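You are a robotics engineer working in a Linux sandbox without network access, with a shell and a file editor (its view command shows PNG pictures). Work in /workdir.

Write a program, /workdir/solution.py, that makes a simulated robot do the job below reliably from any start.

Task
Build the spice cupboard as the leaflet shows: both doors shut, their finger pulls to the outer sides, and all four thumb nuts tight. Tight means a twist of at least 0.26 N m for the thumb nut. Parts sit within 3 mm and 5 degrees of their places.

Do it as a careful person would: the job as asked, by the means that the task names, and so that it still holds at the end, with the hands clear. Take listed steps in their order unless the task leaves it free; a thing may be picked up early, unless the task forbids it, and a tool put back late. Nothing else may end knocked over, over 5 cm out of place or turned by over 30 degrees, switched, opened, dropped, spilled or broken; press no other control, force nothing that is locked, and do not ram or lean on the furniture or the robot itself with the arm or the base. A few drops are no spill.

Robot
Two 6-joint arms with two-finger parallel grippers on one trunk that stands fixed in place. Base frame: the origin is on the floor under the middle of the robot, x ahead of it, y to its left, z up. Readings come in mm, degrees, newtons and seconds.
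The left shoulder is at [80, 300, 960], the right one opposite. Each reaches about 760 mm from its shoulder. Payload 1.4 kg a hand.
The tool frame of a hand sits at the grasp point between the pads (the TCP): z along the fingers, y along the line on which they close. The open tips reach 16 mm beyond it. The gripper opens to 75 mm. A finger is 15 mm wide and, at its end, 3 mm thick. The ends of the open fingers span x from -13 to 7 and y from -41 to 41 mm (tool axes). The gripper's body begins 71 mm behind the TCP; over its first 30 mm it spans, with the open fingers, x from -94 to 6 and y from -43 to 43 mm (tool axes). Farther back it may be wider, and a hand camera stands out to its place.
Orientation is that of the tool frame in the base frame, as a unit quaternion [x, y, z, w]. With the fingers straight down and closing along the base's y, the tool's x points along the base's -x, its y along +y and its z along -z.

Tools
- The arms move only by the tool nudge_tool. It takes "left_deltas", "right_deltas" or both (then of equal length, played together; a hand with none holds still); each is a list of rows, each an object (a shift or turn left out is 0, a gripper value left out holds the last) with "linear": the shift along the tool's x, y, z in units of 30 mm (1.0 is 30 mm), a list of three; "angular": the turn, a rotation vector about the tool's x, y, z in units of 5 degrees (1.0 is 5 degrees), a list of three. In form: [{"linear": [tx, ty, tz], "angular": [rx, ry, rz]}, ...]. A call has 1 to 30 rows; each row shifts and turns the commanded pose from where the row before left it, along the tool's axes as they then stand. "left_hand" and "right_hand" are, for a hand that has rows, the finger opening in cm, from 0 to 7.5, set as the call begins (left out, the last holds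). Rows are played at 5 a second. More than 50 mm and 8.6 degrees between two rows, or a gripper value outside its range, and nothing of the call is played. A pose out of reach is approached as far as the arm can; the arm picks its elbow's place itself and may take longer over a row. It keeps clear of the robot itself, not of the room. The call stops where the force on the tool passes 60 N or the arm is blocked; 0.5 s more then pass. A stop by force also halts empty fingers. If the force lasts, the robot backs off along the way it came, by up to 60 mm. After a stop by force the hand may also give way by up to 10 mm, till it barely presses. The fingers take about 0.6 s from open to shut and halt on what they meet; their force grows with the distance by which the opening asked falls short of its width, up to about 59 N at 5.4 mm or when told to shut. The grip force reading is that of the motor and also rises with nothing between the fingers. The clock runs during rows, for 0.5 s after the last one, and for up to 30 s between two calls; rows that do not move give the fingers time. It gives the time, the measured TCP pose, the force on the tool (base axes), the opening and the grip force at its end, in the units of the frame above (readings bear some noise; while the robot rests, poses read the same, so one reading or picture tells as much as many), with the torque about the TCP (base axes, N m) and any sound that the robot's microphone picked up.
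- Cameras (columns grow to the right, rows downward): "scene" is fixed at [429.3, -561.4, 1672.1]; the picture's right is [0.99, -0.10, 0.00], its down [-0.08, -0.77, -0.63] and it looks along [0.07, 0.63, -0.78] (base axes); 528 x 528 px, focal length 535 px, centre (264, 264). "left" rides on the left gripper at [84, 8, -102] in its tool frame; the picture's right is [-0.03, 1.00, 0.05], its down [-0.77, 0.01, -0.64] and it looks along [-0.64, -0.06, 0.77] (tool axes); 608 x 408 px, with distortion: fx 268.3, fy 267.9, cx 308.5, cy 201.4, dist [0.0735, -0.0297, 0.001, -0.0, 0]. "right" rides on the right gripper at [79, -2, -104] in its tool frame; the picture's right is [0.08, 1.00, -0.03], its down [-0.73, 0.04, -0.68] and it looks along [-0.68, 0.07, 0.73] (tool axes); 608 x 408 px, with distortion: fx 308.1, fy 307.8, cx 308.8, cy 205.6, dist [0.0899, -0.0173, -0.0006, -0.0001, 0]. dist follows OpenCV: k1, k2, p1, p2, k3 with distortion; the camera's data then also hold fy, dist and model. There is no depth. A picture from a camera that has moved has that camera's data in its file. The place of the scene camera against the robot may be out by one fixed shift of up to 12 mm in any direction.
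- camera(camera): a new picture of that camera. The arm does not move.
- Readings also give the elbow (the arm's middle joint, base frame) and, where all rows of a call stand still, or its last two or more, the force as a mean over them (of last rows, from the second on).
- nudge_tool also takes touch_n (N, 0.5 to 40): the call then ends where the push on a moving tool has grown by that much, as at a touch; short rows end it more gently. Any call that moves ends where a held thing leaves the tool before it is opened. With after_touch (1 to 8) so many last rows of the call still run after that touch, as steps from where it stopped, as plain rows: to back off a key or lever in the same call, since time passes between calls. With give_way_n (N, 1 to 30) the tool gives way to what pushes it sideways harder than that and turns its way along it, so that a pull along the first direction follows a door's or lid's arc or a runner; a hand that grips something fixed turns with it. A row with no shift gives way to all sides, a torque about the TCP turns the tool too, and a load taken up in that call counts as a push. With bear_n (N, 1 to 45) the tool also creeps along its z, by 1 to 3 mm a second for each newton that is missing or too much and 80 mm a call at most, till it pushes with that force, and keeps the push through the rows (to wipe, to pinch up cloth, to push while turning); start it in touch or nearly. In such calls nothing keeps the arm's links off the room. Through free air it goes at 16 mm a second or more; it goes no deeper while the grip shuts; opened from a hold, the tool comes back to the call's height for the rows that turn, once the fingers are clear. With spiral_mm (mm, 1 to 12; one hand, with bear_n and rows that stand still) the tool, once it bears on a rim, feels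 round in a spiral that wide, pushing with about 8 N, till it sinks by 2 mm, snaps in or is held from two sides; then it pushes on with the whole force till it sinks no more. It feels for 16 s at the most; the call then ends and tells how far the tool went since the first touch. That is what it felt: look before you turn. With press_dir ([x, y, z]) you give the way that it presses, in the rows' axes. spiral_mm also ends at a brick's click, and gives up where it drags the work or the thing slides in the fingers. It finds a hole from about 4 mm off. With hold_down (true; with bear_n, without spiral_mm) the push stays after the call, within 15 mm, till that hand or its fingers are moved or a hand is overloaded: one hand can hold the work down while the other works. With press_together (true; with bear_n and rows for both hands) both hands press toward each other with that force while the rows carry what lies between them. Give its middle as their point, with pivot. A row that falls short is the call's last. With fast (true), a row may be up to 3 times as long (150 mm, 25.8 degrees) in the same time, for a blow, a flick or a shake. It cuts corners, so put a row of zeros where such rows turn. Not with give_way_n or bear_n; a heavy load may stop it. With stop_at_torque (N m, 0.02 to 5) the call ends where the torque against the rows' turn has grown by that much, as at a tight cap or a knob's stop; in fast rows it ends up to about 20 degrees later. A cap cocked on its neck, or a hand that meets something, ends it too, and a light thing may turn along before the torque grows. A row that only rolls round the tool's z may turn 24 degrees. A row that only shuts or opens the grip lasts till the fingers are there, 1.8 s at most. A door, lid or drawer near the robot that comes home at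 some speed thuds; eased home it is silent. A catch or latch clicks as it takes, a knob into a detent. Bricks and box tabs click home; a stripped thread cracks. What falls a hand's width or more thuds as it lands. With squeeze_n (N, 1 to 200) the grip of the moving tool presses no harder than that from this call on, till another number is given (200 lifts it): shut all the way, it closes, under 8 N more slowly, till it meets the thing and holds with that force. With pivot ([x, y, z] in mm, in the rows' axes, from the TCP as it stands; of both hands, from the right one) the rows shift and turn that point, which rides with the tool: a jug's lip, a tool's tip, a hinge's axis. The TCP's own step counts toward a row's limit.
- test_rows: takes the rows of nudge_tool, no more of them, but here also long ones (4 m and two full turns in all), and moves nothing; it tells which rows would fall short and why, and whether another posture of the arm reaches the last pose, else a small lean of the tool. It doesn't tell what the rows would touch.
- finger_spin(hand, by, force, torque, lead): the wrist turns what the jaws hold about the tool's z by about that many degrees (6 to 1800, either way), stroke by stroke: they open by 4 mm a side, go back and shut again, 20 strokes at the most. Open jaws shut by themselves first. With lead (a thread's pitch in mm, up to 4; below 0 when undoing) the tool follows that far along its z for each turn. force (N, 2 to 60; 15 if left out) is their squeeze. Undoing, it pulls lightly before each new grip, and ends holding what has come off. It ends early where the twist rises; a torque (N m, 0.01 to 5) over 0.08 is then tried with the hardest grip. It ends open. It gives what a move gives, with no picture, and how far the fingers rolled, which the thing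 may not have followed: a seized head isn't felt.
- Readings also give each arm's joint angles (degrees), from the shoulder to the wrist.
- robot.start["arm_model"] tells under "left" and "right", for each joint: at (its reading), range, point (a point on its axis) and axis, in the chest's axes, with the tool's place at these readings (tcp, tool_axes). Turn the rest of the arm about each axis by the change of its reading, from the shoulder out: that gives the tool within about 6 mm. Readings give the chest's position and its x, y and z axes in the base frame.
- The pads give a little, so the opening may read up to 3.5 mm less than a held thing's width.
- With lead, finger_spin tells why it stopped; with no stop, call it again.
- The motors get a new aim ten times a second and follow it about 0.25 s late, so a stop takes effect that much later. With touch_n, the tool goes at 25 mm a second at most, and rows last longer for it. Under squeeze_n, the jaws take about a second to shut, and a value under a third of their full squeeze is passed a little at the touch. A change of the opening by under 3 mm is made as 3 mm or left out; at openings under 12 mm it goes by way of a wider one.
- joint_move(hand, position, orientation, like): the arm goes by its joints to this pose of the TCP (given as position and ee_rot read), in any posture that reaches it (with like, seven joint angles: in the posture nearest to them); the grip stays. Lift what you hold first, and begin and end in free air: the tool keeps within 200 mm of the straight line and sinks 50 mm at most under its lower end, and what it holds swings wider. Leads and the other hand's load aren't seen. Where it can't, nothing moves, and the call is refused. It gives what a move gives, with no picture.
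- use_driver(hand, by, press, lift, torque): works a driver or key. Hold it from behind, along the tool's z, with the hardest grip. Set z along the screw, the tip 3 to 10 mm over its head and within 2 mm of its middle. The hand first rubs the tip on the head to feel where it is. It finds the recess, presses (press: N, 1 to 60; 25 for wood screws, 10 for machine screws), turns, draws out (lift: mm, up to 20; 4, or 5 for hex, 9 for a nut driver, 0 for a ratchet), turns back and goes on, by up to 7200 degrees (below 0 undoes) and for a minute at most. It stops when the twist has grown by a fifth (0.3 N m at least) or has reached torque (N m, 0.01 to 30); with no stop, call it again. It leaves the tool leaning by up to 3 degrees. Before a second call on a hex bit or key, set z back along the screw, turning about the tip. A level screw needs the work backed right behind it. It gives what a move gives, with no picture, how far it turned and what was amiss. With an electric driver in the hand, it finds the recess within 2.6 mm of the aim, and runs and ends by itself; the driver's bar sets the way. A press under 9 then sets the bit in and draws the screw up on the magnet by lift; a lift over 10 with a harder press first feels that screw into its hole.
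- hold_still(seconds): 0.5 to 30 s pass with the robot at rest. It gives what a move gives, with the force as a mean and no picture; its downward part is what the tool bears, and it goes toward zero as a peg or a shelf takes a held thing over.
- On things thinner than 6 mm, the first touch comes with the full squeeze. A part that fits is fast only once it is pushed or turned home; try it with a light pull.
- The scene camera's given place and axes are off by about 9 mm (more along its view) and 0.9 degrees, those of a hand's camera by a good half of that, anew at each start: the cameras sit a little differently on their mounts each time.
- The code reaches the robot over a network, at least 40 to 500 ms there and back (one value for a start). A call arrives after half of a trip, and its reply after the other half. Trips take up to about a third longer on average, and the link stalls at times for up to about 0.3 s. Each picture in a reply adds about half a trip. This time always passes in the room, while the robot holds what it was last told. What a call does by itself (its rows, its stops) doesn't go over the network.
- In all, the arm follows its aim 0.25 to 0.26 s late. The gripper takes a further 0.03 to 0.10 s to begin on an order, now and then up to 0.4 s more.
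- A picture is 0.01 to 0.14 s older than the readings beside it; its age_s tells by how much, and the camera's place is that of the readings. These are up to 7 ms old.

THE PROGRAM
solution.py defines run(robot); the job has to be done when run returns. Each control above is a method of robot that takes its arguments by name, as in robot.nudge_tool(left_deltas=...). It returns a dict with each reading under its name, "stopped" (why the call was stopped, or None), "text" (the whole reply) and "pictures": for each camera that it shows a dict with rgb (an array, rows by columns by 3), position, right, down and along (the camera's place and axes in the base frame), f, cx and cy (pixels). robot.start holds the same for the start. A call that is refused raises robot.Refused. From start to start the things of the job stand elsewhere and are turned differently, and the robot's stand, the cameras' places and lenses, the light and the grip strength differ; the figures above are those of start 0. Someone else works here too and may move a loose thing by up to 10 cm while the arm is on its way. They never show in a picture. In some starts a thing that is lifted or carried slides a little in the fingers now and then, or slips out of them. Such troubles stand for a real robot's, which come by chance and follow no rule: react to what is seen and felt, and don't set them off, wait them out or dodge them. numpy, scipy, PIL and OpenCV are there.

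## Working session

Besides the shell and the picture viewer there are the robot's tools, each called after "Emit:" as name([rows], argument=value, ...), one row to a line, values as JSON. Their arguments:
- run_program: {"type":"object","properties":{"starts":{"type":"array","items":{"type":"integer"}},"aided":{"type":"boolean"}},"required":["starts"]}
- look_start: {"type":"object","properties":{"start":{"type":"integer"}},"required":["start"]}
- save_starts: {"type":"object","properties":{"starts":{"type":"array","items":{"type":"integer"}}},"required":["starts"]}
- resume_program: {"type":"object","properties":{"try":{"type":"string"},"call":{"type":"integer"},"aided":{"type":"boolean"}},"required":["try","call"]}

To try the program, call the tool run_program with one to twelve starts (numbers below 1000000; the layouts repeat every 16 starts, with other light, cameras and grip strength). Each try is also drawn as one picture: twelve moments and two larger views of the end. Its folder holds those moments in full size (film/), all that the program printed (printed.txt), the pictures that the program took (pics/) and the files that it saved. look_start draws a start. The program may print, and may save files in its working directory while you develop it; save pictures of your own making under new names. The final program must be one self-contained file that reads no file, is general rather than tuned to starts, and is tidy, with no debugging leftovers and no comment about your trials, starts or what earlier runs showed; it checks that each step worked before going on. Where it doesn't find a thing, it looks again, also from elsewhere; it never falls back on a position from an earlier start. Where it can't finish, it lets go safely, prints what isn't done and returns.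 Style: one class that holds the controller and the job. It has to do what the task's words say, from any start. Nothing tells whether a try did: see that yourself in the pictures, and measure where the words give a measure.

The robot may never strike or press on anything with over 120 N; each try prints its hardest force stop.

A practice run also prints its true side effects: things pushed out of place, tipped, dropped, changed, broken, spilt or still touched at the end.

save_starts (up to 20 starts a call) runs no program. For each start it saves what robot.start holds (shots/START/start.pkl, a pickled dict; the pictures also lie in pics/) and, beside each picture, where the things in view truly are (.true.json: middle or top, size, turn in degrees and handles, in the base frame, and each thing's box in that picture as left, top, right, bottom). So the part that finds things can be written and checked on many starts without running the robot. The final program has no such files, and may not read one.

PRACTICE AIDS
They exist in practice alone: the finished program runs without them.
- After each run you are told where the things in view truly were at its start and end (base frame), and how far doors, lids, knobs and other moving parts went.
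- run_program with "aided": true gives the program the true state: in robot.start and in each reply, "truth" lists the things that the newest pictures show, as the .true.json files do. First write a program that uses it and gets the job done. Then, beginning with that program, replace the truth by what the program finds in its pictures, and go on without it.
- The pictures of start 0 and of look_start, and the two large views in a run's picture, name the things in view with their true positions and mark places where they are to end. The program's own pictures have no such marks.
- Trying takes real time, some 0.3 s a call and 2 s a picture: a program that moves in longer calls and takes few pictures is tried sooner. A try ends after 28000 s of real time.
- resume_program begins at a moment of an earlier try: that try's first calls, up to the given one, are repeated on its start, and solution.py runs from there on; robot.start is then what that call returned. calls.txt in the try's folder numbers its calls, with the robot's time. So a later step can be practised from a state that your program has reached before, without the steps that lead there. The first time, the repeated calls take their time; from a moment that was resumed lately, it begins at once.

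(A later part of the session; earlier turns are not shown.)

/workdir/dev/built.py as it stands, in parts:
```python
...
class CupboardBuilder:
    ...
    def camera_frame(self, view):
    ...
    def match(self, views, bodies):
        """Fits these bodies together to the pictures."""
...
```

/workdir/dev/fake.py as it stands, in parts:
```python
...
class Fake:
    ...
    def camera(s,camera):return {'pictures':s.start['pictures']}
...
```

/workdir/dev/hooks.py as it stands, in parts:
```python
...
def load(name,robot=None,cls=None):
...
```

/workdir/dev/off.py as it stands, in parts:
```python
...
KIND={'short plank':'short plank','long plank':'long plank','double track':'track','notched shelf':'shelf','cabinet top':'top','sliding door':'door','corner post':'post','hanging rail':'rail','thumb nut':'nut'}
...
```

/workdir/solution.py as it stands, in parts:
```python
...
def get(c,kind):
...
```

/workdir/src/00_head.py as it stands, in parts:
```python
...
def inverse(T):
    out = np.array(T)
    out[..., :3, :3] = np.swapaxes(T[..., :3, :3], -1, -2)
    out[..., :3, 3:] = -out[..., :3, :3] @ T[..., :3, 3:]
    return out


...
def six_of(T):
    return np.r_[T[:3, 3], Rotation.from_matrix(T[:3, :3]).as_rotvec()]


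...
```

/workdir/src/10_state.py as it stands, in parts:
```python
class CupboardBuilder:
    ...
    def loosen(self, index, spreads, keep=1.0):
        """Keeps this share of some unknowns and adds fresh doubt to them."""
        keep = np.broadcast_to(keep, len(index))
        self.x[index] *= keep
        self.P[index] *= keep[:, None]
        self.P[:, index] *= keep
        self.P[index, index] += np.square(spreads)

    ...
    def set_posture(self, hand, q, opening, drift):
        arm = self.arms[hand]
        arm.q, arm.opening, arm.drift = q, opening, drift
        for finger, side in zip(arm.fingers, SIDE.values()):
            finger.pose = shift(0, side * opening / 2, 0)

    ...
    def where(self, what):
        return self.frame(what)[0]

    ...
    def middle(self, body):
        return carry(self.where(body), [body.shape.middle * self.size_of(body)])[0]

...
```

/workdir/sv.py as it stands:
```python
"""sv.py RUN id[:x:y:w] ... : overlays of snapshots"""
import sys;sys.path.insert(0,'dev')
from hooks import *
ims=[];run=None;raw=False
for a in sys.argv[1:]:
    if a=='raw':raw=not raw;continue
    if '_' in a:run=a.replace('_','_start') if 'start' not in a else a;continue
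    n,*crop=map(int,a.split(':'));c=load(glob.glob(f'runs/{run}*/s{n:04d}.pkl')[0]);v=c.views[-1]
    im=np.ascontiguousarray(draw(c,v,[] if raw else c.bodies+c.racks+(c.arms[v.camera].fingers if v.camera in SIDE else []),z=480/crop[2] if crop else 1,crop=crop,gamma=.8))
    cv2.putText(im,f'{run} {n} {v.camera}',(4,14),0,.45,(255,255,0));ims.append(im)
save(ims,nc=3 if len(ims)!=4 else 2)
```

View /workdir/v/a.png

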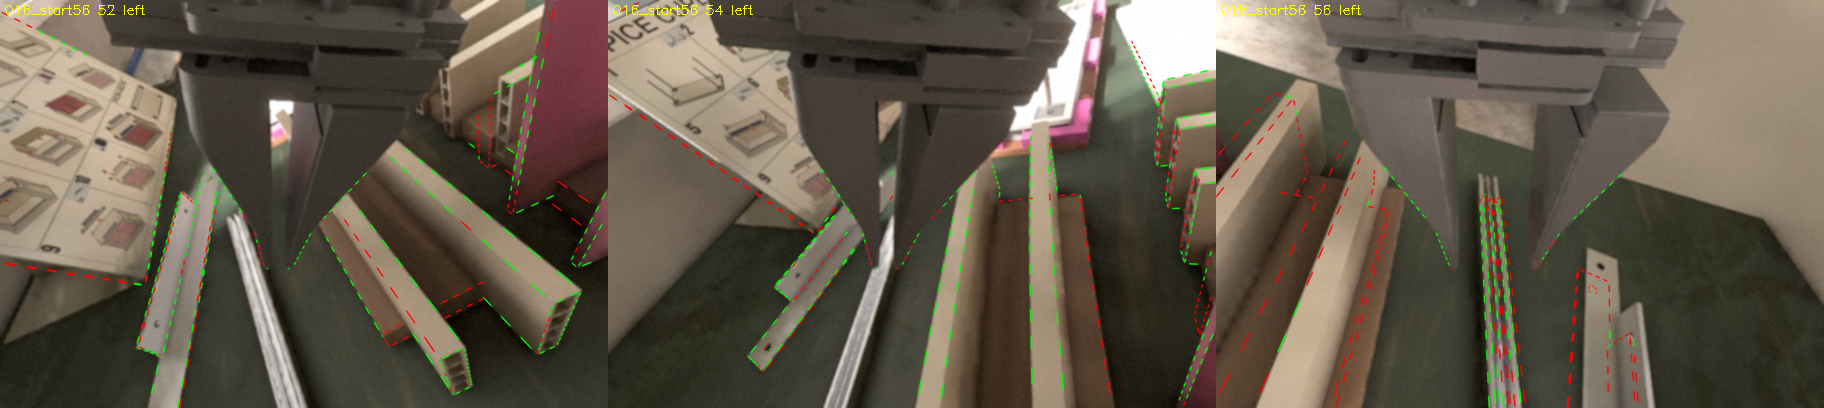

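```bash
cd /workdir && cat > t28.py <<'EOF'
import sys;sys.path.insert(0,'dev')
from hooks import *
run=sys.argv[1]
S=sorted(glob.glob(f'runs/{run}/s*.pkl'))
c=load(f'runs/{run}/c0039.pkl');c.say=lambda *a:0
c.bodies=[b for b in c.bodies if b.kind not in('track','top','nut')]
for f in S[2:]:
    d=load(f);v=d.views[-1]
    if v.camera=='scene':continue
    x,P=c.x.copy(),c.P.copy()
    for h,p in v.arms.items():c.set_posture(h,*p)
    a=c.arms[v.camera];T0=c.camera_frame(v)[0];H=c.where(v.camera)
    c.loosen(a.mount,[3,3,3,.015,.015,.015])
    fit=max([c.match([v],c.bodies) for _ in range(3)],key=lambda f:f.quality)
    if fit.extent>300:
        c.x=fit.x;T1=c.camera_frame(v)[0];D=T1@inverse(T0)
        print(f[-8:-4],v.camera[0],(a.q/DEG).round(),'%.2f/%d'%(fit.quality,fit.extent),'dcam',T1[:3,3]-T0[:3,3],six_of(D)[3:]/DEG,'tool',six_of(inverse(H)@D@H)/[1,1,1,DEG,DEG,DEG])
    c.x,c.P=x,P
for h,a in c.arms.items():print(h,c.x[a.offset]/DEG,'sag',c.x[a.sag]/DEG,'play',c.x[a.play]/DEG,'stand',c.x[a.stand]/[1,1,1,DEG,DEG,DEG],'mount',c.x[a.mount]/[1,1,1,DEG,DEG,DEG])
print(c.scale,c.x[c.level]/[1,1,1,DEG,DEG,DEG],[t['size'] for t in c.robot.truth if 'long' in t['name']])
EOF
python t28.py 016_start56; python t28.py 016_start54
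```

```text
0006 l [-20.   6.  88.  75.   1.   8.] 0.84/5682 dcam [ 0.55 -0.51  0.16] [-0.09  0.01 -0.17] tool [-0.65 -0.77 -0.14  0.1  -0.01  0.16]
0008 l [-24.  16.  81.  59.  -6. -60.] 0.81/2298 dcam [0.16 1.28 0.19] [-0.11 -0.14  0.1 ] tool [ 0.99  0.73 -0.51 -0.15 -0.1  -0.09]
0010 l [-37.  30.  65.  63.   8. -91.] 0.81/2209 dcam [-0.07 -0.16  0.67] [ 0.05 -0.15  0.03] tool [ 0.19  0.4  -0.45 -0.09  0.14 -0.01]
0012 l [-40.  26.  69.  69.  17. -38.] 0.81/2758 dcam [-1.42 -1.1   0.17] [ 0.05 -0.    0.12] tool [-0.6  -1.32 -0.62 -0.01  0.09 -0.1 ]
0014 l [-45.  21.  73.  77.   4.  93.] 0.81/3715 dcam [-0.11  0.39 -0.36] [0.13 0.08 0.  ] tool [-0.26  0.61  0.33 -0.15 -0.04  0.01]
0016 l [ -7.  24.  74.  79.  15. -61.] 0.90/3301 dcam [-0.43  0.35 -0.25] [ 0.01 -0.13  0.12] tool [ 0.33  0.06  0.32 -0.09 -0.03 -0.14]
0018 l [ 13.  27.  69.  65.   9. -86.] 0.93/1814 dcam [-0.82  2.34  0.59] [ 0.11 -0.13  0.28] tool [ 2.73  0.58 -0.04 -0.12  0.13 -0.27]
0020 l [  14.   41.   52.   56.   -5. -109.] 0.91/1982 dcam [ 0.46 -4.84 -0.83] [-0.04  0.12 -0.6 ] tool [-5.25 -0.22  0.42  0.07 -0.29  0.53]
0022 l [  -1.   45.   45.   65.   -4. -105.] 0.87/3567 dcam [ -3.4  -14.78  -3.4 ] [-0.    0.45 -1.55] tool [-16.08  -2.71   2.13   0.38  -0.65   1.43]
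0025 r [18. 19. 81. 64. 12. 72.] 0.87/3712 dcam [ 0.14 -0.03 -0.1 ] [-0.05  0.08 -0.02] tool [ 0.15 -0.02  0.17 -0.07  0.05  0.03]
0027 r [ 35.  31.  68.  64.  -9. 100.] 0.86/5344 dcam [-0.04  0.12  0.46] [ 0.05 -0.02 -0.  ] tool [-0.06 -0.3  -0.46  0.05 -0.02  0.02]
0029 r [ 38.  28.  70.  72. -18.  58.] 0.88/3107 dcam [ 0.61 -0.12 -0.  ] [-0.08  0.13 -0.06] tool [ 0.31 -0.33  0.3  -0.14  0.08  0.02]
0031 r [ 58.  22.  76.  79. -21.  58.] 0.91/4317 dcam [-0.23  0.16 -0.05] [ 0.04 -0.04  0.06] tool [-0.3   0.05 -0.07  0.07 -0.03 -0.04]
0033 r [ 22.  -2. 107.  75. -18.  45.] 0.76/1461 dcam [-0.75 -0.43 -0.2 ] [-0.05 -0.08  0.  ] tool [0.66 0.42 0.27 0.09 0.03 0.01]
0035 r [-7.  6. 98. 60. -9. 70.] 0.88/2079 dcam [ 0.48 -0.04  0.52] [-0.08  0.09 -0.  ] tool [ 0.05 -0.46 -0.22 -0.04  0.11 -0.03]
0037 r [  4.  19.  78.  67.  -6. 109.] 0.86/2612 dcam [-0.08 -0.51  0.31] [ 0.07 -0.15 -0.05] tool [ 0.49 -0.18 -0.25  0.16  0.01  0.08]
0052 l [   3.   37.   98.   12.  -11. -109.] 0.73/3446 dcam [ 0.35  1.18 -0.61] [-0.16  0.08  0.08] tool [ 0.99 -0.19  0.34  0.03 -0.12 -0.15]
0054 l [ -4.  34. 100.  11.   3. -70.] 0.80/3300 dcam [-0.56  0.7  -0.65] [-0.05 -0.05  0.11] tool [ 0.87 -0.33  0.31 -0.05 -0.   -0.12]
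0056 l [ 5. 63. 48. 51. -1. 84.] 0.71/1898 dcam [-11.45 -10.76  -3.3 ] [-0.75  0.48 -0.99] tool [13.16 11.16  2.24 -0.45  0.96  0.81]
0058 l [ 4. 69. 41. 52. -1. 86.] 0.41/1924 dcam [-13.39  -8.09  -2.33] [-1.59  0.64 -0.1 ] tool [11.08 14.95  1.6  -0.62  1.58 -0.24]
0064 l [ 4. 77. 33. 51. -1. 86.] 0.35/1381 dcam [-12.73  -4.76  -0.36] [-0.57  1.77 -1.65] tool [ 6.92 13.65 -0.94 -1.75  0.95  1.48]
0072 l [ 4. 78. 30. 57. -0. 86.] 0.43/1421 dcam [-10.5    7.16  -7.04] [-0.01  1.34 -1.95] tool [-6.09 11.32  6.12 -1.33  0.31  1.93]
0074 l [-29.  -1.  96.  45.  -7.  76.] 0.82/3240 dcam [0.15 0.48 1.45] [-0.25  0.04  0.  ] tool [-0.24 -0.71 -1.12  0.15  0.17 -0.12]
0076 r [ 32. -12. 112.  27.  35.  86.] 0.94/1300 dcam [-1.16 -0.36 -0.08] [-0.22  0.18 -0.3 ] tool [-0.22  0.7  -0.12 -0.14  0.3   0.25]
left [ 0.39  0.26 -0.16  5.52 -0.1  -0.9 ] sag [0.   0.37 0.2  0.79 0.61 0.  ] play [0.13 0.   0.   0.06 0.06 0.06] stand [10.86 -0.1  -3.35  0.15 -0.38  0.  ] mount [ 0.61  0.66 -0.8  -0.06 -0.18  0.06]
right [-0.13  0.37  0.41 -1.35  1.59  2.7 ] sag [0.   0.3  0.22 0.02 0.56 0.  ] play [0.03 0.   0.   0.01 0.05 0.01] stand [-10.22  -2.25   4.64  -0.01   0.03   0.  ] mount [ 4.08  3.4  -1.18  0.46 -0.15  0.11]
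0.9439010251478359 [ 0.    0.   -9.49  0.15  0.39  0.  ] [[212.0, 9.0, 58.0], [212.0, 9.0, 58.0]]
0006 l [-20.   6.  88.  76.   1.   7.] 0.93/6678 dcam [ 0.14 -0.04  0.33] [-0.04 -0.06 -0.06] tool [-0.33 -0.16 -0.4   0.04 -0.07  0.06]
0008 l [-29.  23.  77.  63.   7. -61.] 0.91/2584 dcam [-0.39 -0.32  0.35] [ 0.04 -0.02 -0.05] tool [-0.31 -0.3  -0.42 -0.02  0.02  0.06]
0010 l [ -21.   40.   49.   76.   -4. -103.] 0.92/3157 dcam [ 0.29 -0.09  0.24] [-0.04 -0.   -0.07] tool [ 0.03  0.32 -0.2  -0.02 -0.05  0.05]
0012 l [ -5.  31.  59.  78. -13. -99.] 0.91/3206 dcam [-0.03  0.18 -0.49] [0.06 0.11 0.06] tool [ 0.31 -0.31  0.44  0.11  0.04 -0.08]
0014 l [-24.  27.  70.  81. -13.  68.] 0.92/4786 dcam [ 0.16  0.52 -0.27] [0.02 0.1  0.  ] tool [-0.4   0.48  0.23 -0.08  0.06 -0.03]
0016 l [ -2.  16.  86.  81.   9. -33.] 0.94/4172 dcam [ 0.04 -0.35 -0.03] [0.01 0.02 0.  ] tool [-0.2  -0.27  0.01  0.01  0.02  0.  ]
0018 l [ 16.  15.  86.  69.  10. -68.] 0.94/3043 dcam [-0.29  0.46 -0.29] [ 0.03 -0.15  0.08] tool [ 0.42  0.34  0.31 -0.13 -0.04 -0.11]
0020 l [ 21.  29.  66.  62.  -2. -98.] 0.96/2605 dcam [-0.57 -0.58  0.31] [-0.05 -0.16 -0.04] tool [-0.59 -0.21 -0.67 -0.15 -0.09 -0.01]
0022 l [  9.  34.  57.  73. -10. -44.] 0.93/4208 dcam [-0.24  0.19 -0.12] [ 0.04  0.   -0.  ] tool [ 0.37  0.04  0.06 -0.03  0.02  0.01]
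0025 r [27. 16. 91. 45.  1. 79.] 0.77/3053 dcam [-0.13 -0.02 -0.39] [ 0.02  0.11 -0.02] tool [-0.04  0.39  0.22 -0.09 -0.03  0.06]
0027 r [ 41.  24.  75.  63. -15.  32.] 0.87/2772 dcam [0.63 0.31 0.5 ] [-0.16  0.16  0.08] tool [-0.25 -0.24  0.   -0.11  0.16 -0.14]
0029 r [ 46.  23.  66.  80. -17. -31.] 0.91/6212 dcam [-0.08 -0.24  0.31] [ 0.08 -0.01 -0.13] tool [-0.03 -0.41 -0.32 -0.03 -0.01  0.15]
0031 r [32.  5. 88. 77.  6.  7.] 0.90/4575 dcam [-0.38  0.13 -0.21] [-0.14 -0.09  0.07] tool [ 0.32  0.2   0.25  0.15  0.03 -0.1 ]
0033 r [ 15.  22.  78.  80. -16.  52.] 0.88/1392 dcam [ 0.43  0.8  -0.51] [ 0.15 -0.1  -0.04] tool [-1.3  -0.16  0.1   0.02 -0.17  0.07]
0035 r [-1. 27. 71. 62. -9. 79.] 0.82/2053 dcam [-0.42 -1.    0.8 ] [-0.05  0.04 -0.13] tool [ 1.29 -0.18 -0.59 -0.04  0.1   0.09]
0037 r [ 7. 37. 56. 69. -4. 94.] 0.88/2213 dcam [ 0.54 -0.01  0.55] [-0.03 -0.    0.07] tool [ 0.18 -0.59 -0.33  0.01  0.   -0.07]
0043 l [ -2.  63.  62.   1. -23.  45.] 0.94/935 dcam [-1.05  0.34  2.34] [ 0.65  0.83 -0.54] tool [ 1.07 -0.64 -0.92 -0.7   0.87  0.41]
0046 r [ 30.  62.  48.  25. -19. -22.] 0.81/612 dcam [-3.17  1.15  3.95] [-0.52 -0.52 -0.11] tool [-1.67  1.12 -5.57  0.41 -0.52 -0.33]
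0048 r [ 25.  59.  41.  25. -10.  57.] 0.84/1399 dcam [-0.67 -0.29  0.63] [-0.56  0.63 -0.06] tool [ 1.13  1.23 -0.31 -0.55  0.56 -0.31]
0051 l [  5.  59.  60.  41. -10. -88.] 0.78/1305 dcam [-1.36 -0.1   2.4 ] [ 0.18 -0.62 -0.22] tool [-0.34  0.21 -2.59 -0.59  0.02  0.35]
0057 l [  5.  64.  54.  41. -10. -89.] 0.73/1219 dcam [-1.11  1.15  2.89] [ 0.4  -0.4  -0.39] tool [ 1.13  0.03 -2.92 -0.34  0.19  0.57]
0063 l [  4.  73.  45.  41.  -9. -88.] 0.71/1317 dcam [-1.02  3.07  5.39] [0.72 0.64 0.05] tool [ 3.5   0.14 -4.9   0.61  0.72  0.16]
0069 l [  4.  72.  40.  47.  -9. -88.] 0.63/1045 dcam [-8.01 -0.6   4.72] [-0.4   2.37 -0.59] tool [-1.86 -9.87 -8.45  2.44 -0.41  0.06]
0071 l [-45.  -2.  98.  51.   3. -82.] 0.85/3138 dcam [ 0.23  0.35 -0.58] [-0.03  0.08  0.01] tool [ 0.34 -0.35  0.38  0.04 -0.05 -0.05]
0073 r [ 33. -32. 109.  51.  22.  12.] 0.78/1776 dcam [-3.1  -0.97  1.  ] [-0.22 -0.27 -0.24] tool [ 0.72  1.64 -2.46  0.39  0.03 -0.15]
left [ 0.08  0.1  -0.48 -2.01 -0.13 -1.01] sag [0.   0.5  0.16 0.34 0.71 0.  ] play [0.12 0.   0.   0.   0.07 0.04] stand [ 0.58  0.03 -0.64  0.01 -0.07  0.  ] mount [-2.82  3.    5.81 -0.21 -0.22 -0.19]
right [-0.01  0.77  0.02 -1.98  0.09  0.51] sag [0.   0.15 0.18 0.16 0.52 0.  ] play [ 0.06  0.    0.   -0.07  0.03  0.01] stand [ 2.22  1.04  1.85  0.05 -0.24  0.  ] mount [2.   3.36 4.06 0.13 0.13 0.15]
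1.0417156253662172 [ 0.    0.   -8.91  0.32  0.52  0.  ] [[235.0, 10.0, 65.0], [235.0, 10.0, 65.0]]
```

```bash
cd /workdir && cat > t29.py <<'EOF'
import sys;sys.path.insert(0,'dev')
from hooks import *
tr={}
for f in sorted(glob.glob('runs/016_start56/s00[0-3]*.pkl')):
    for t in load(f).robot.truth or []:tr[(t['name'],round(t['centre'][0]/15),round(t['centre'][1]/15))]=t
for f in('runs/016_start56/c0039.pkl','v/w8.pkl'):
    c=load(f);print(f)
    for b in c.bodies:
        m=c.middle(b);d=[m-t['centre'] for t in tr.values() if KIND.get(t['name'])==b.kind]
        if d:print(b.kind[:7],m.round(),min(d,key=np.linalg.norm).round(1),end='; ')
    print()
    for h,a in c.arms.items():print(h,c.x[a.offset]/DEG,'sag',c.x[a.sag]/DEG,'play',c.x[a.play]/DEG,'stand',c.x[a.stand]/[1,1,1,DEG,DEG,DEG],'mount',c.x[a.mount]/[1,1,1,DEG,DEG,DEG])
for n in range(16):
    c=load(f'v/w{n}.pkl');print(n,*[f"{c.x[a.offset]/DEG} {c.x[a.stand][:3].round(1)}" for a in c.arms.values()])
for n in(20,22,52,56,58):
    r=load(f'runs/016_start56/s{n:04d}.pkl').reply;print({k:v for k,v in r.items() if 'chest' in k})
EOF
python t29.py; python sv.py 016_56 58 64 72 raw 20 22 18
```

```text
runs/016_start56/c0039.pkl
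short p [400. 186. 760.] [-12.3   3.1  -1.4]; short p [404. 225. 760.] [-13.1   3.4  -1.1]; short p [408. 265. 760.] [-13.    3.7  -0.8]; short p [414. 303. 760.] [-1.9  2.4 -0.8]; door [417. 346. 793.] [-12.7   3.   -0.5]; door [421. 385. 793.] [-13.6   3.4  -0.3]; long pl [552. 291. 758.] [-12.1   4.3  -3. ]; long pl [510. 294. 758.] [-12.5   3.9  -2.5]; post [ 356. -350.  793.] [-7.9 -0.1 -3.9]; post [ 355. -295.  793.] [-8.9  0.9 -3.6]; post [ 354. -240.  794.] [-9.   1.1 -3.4]; post [ 353. -185.  794.] [-9.1  1.8 -3.4]; shelf [374.  10. 736.] [-11.4   2.7  -2.2]; top [ 656. -405.  746.] [-5.8  2.7 -5. ]; rail [686. 220. 735.] [-10.9   5.4  -4. ]; track [637. 303. 725.] [-10.2   6.4  -6.6]; 
left [ 0.39  0.26 -0.16  5.52 -0.1  -0.9 ] sag [0.   0.37 0.2  0.79 0.61 0.  ] play [0.13 0.   0.   0.06 0.06 0.06] stand [10.86 -0.1  -3.35  0.15 -0.38  0.  ] mount [ 0.61  0.66 -0.8  -0.06 -0.18  0.06]
right [-0.13  0.37  0.41 -1.35  1.59  2.7 ] sag [0.   0.3  0.22 0.02 0.56 0.  ] play [0.03 0.   0.   0.01 0.05 0.01] stand [-10.22  -2.25   4.64  -0.01   0.03   0.  ] mount [ 4.08  3.4  -1.18  0.46 -0.15  0.11]
v/w8.pkl
short p [404. 186. 757.] [-8.1  3.5 -3.8]; short p [408. 226. 758.] [-9.   3.8 -3.5]; short p [412. 265. 758.] [-8.7  4.3 -3.2]; short p [407. 306. 758.] [-9.5  4.6 -2.7]; door [421. 347. 791.] [-8.8  4.1 -2.2]; door [425. 387. 791.] [-9.6  4.5 -1.8]; long pl [556. 293. 756.] [-7.7  5.7 -4.7]; long pl [515. 295. 757.] [-8.2  5.  -4.2]; post [ 360. -351.  791.] [-3.5 -1.3 -6.4]; post [ 359. -296.  791.] [-4.7  0.  -6.2]; post [ 358. -241.  791.] [-4.9  0.3 -5.9]; post [ 357. -186.  791.] [-5.   1.5 -6.3]; shelf [378.  10. 733.] [-7.4  2.9 -4.8]; top [ 660. -408.  745.] [-1.7  0.4 -6. ]; rail [692. 222. 733.] [-4.5  7.3 -6. ]; track [643. 301. 723.] [-4.   3.7 -8.6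]; 
left [ 0.19  0.59 -0.37  5.37 -0.08 -0.49] sag [0.   0.41 0.02 0.27 0.01 0.  ] play [ 0.02  0.    0.    0.05  0.07 -0.03] stand [11.66  1.3  -4.2   0.23 -0.4   0.  ] mount [ 0.4   0.63 -0.73 -0.06 -0.04  0.21]
right [-0.05  0.24  1.24 -2.06  1.7   2.72] sag [0.   0.57 0.2  0.05 0.02 0.  ] play [-0.    0.    0.    0.01  0.02 -0.  ] stand [-7.46 -3.9   6.05  0.02 -0.    0.  ] mount [ 4.26  3.33 -1.62  0.35 -0.23  0.12]
0 [ 0.02  0.27  0.08  0.19 -2.11  0.56] [4.8 0.1 0. ] [-0.03  0.25 -0.11 -0.46 -1.58 -2.22] [-5.3 -3.9  0. ]
1 [-0.75  0.08 -0.02 -1.28  0.9   1.47] [-3.9 -0.8 -0.1] [ 0.06 -0.14  0.61  1.4  -2.1   0.57] [ 5.   0.5 -0.2]
2 [-0.1  -0.06 -0.27 -0.79  0.05 -2.31] [ 1.9 -1.2 -1.8] [-0.05  0.33  0.23 -2.16 -0.37  0.15] [-3.3  0.4  0.8]
3 [ 0.53  0.3   0.04 -2.28 -0.97 -0.51] [-0.7  0.9  0.4] [-0.44  0.22  0.29 -3.02  1.54  0.61] [-1.9  0.1  2.1]
4 [-0.09 -0.16 -0.54 -2.49 -0.1   1.75] [-6.6  3.5 -0.4] [-0.4   0.18  0.43 -1.4   1.39 -0.19] [ 3.1 -1.8  1. ]
5 [-0.12 -0.48 -0.15  2.12  1.69  0.85] [ 0.9 -0.  -1.6] [-0.23  0.37  0.42  1.57  1.81  0.1 ] [2.7 0.3 1. ]
6 [ 0.08 -0.07 -0.02 -2.32 -0.16 -1.1 ] [-0.4 -0.9 -0.7] [-0.06  0.37  0.44 -2.43  0.07  0.59] [-0.1 -0.5  2.3]
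7 [-0.53  0.08 -0.46 -1.32  1.2  -2.16] [-9.7 -1.  -0.1] [-0.51 -0.05 -0.01  1.83  0.97  2.03] [3.6 2.9 0.3]
8 [ 0.19  0.59 -0.37  5.37 -0.08 -0.49] [11.7  1.3 -4.2] [-0.05  0.24  1.24 -2.06  1.7   2.72] [-7.5 -3.9  6.1]
9 [ 0.55 -0.24  0.05  1.63 -3.36 -2.99] [ 5.8  2.4 -2.8] [-0.34  0.27  1.07 -1.36  0.88 -1.66] [-3.8 -4.2  3.3]
10 [ 0.14  0.1  -0.04  2.43 -1.23 -2.18] [ 8.9 -0.2 -3.1] [ 0.25  0.83  0.48 -1.64 -1.02  2.35] [-7.3  0.5  2.6]
11 [ 0.2  -0.31  0.27  0.33  0.2   2.42] [ 7.   2.9 -0.9] [-0.31  0.43  0.01 -3.7   1.01 -4.07] [-6.9 -0.3  2.4]
12 [-0.3   0.52 -0.57 -2.16 -1.03 -0.8 ] [-4.   2.9 -1.5] [-0.31  0.62  0.84 -0.31 -0.65 -1.73] [ 5.  -0.7  2.1]
13 [-0.46  0.14  0.28 -2.55  1.47  0.51] [-4.6  0.5  1.1] [-0.24  0.3   0.06  0.64  0.1  -0.76] [ 6.   1.8 -0.3]
14 [ 0.16 -0.01 -0.63 -1.49 -4.39  2.54] [-0.9  5.4 -1.7] [-0.9   0.31  0.23 -0.34  0.21  3.23] [-2.   0.   1.3]
15 [-0.2  -0.08  0.24  0.6   0.33  2.67] [-6.9  1.3  1.6] [-0.03  0.3   0.02  4.54 -0.1  -0.08] [ 5.4 -0.5 -0.7]
{'chest position': [0.1, 0.0, 959.9], 'chest axes': [[1.0, 0.0, 0.0], [0.0, 1.0, 0.0], [0.0, 0.0, 1.0]]}
{'chest position': [0.1, 0.0, 959.9], 'chest axes': [[1.0, -0.0001, 0.0], [0.0001, 1.0, 0.0], [0.0, 0.0, 1.0]]}
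{'chest position': [0.1, 0.0, 959.9], 'chest axes': [[1.0, 0.0, 0.0], [0.0, 1.0, 0.0], [0.0, 0.0, 1.0]]}
{'chest position': [0.1, 0.0, 959.9], 'chest axes': [[1.0, 0.0, 0.0], [0.0, 1.0, 0.0], [0.0, 0.0, 1.0]]}
{'chest position': [0.1, 0.0, 959.9], 'chest axes': [[1.0, 0.0, 0.0], [0.0, 1.0, 0.0], [0.0, 0.0, 1.0]]}
```

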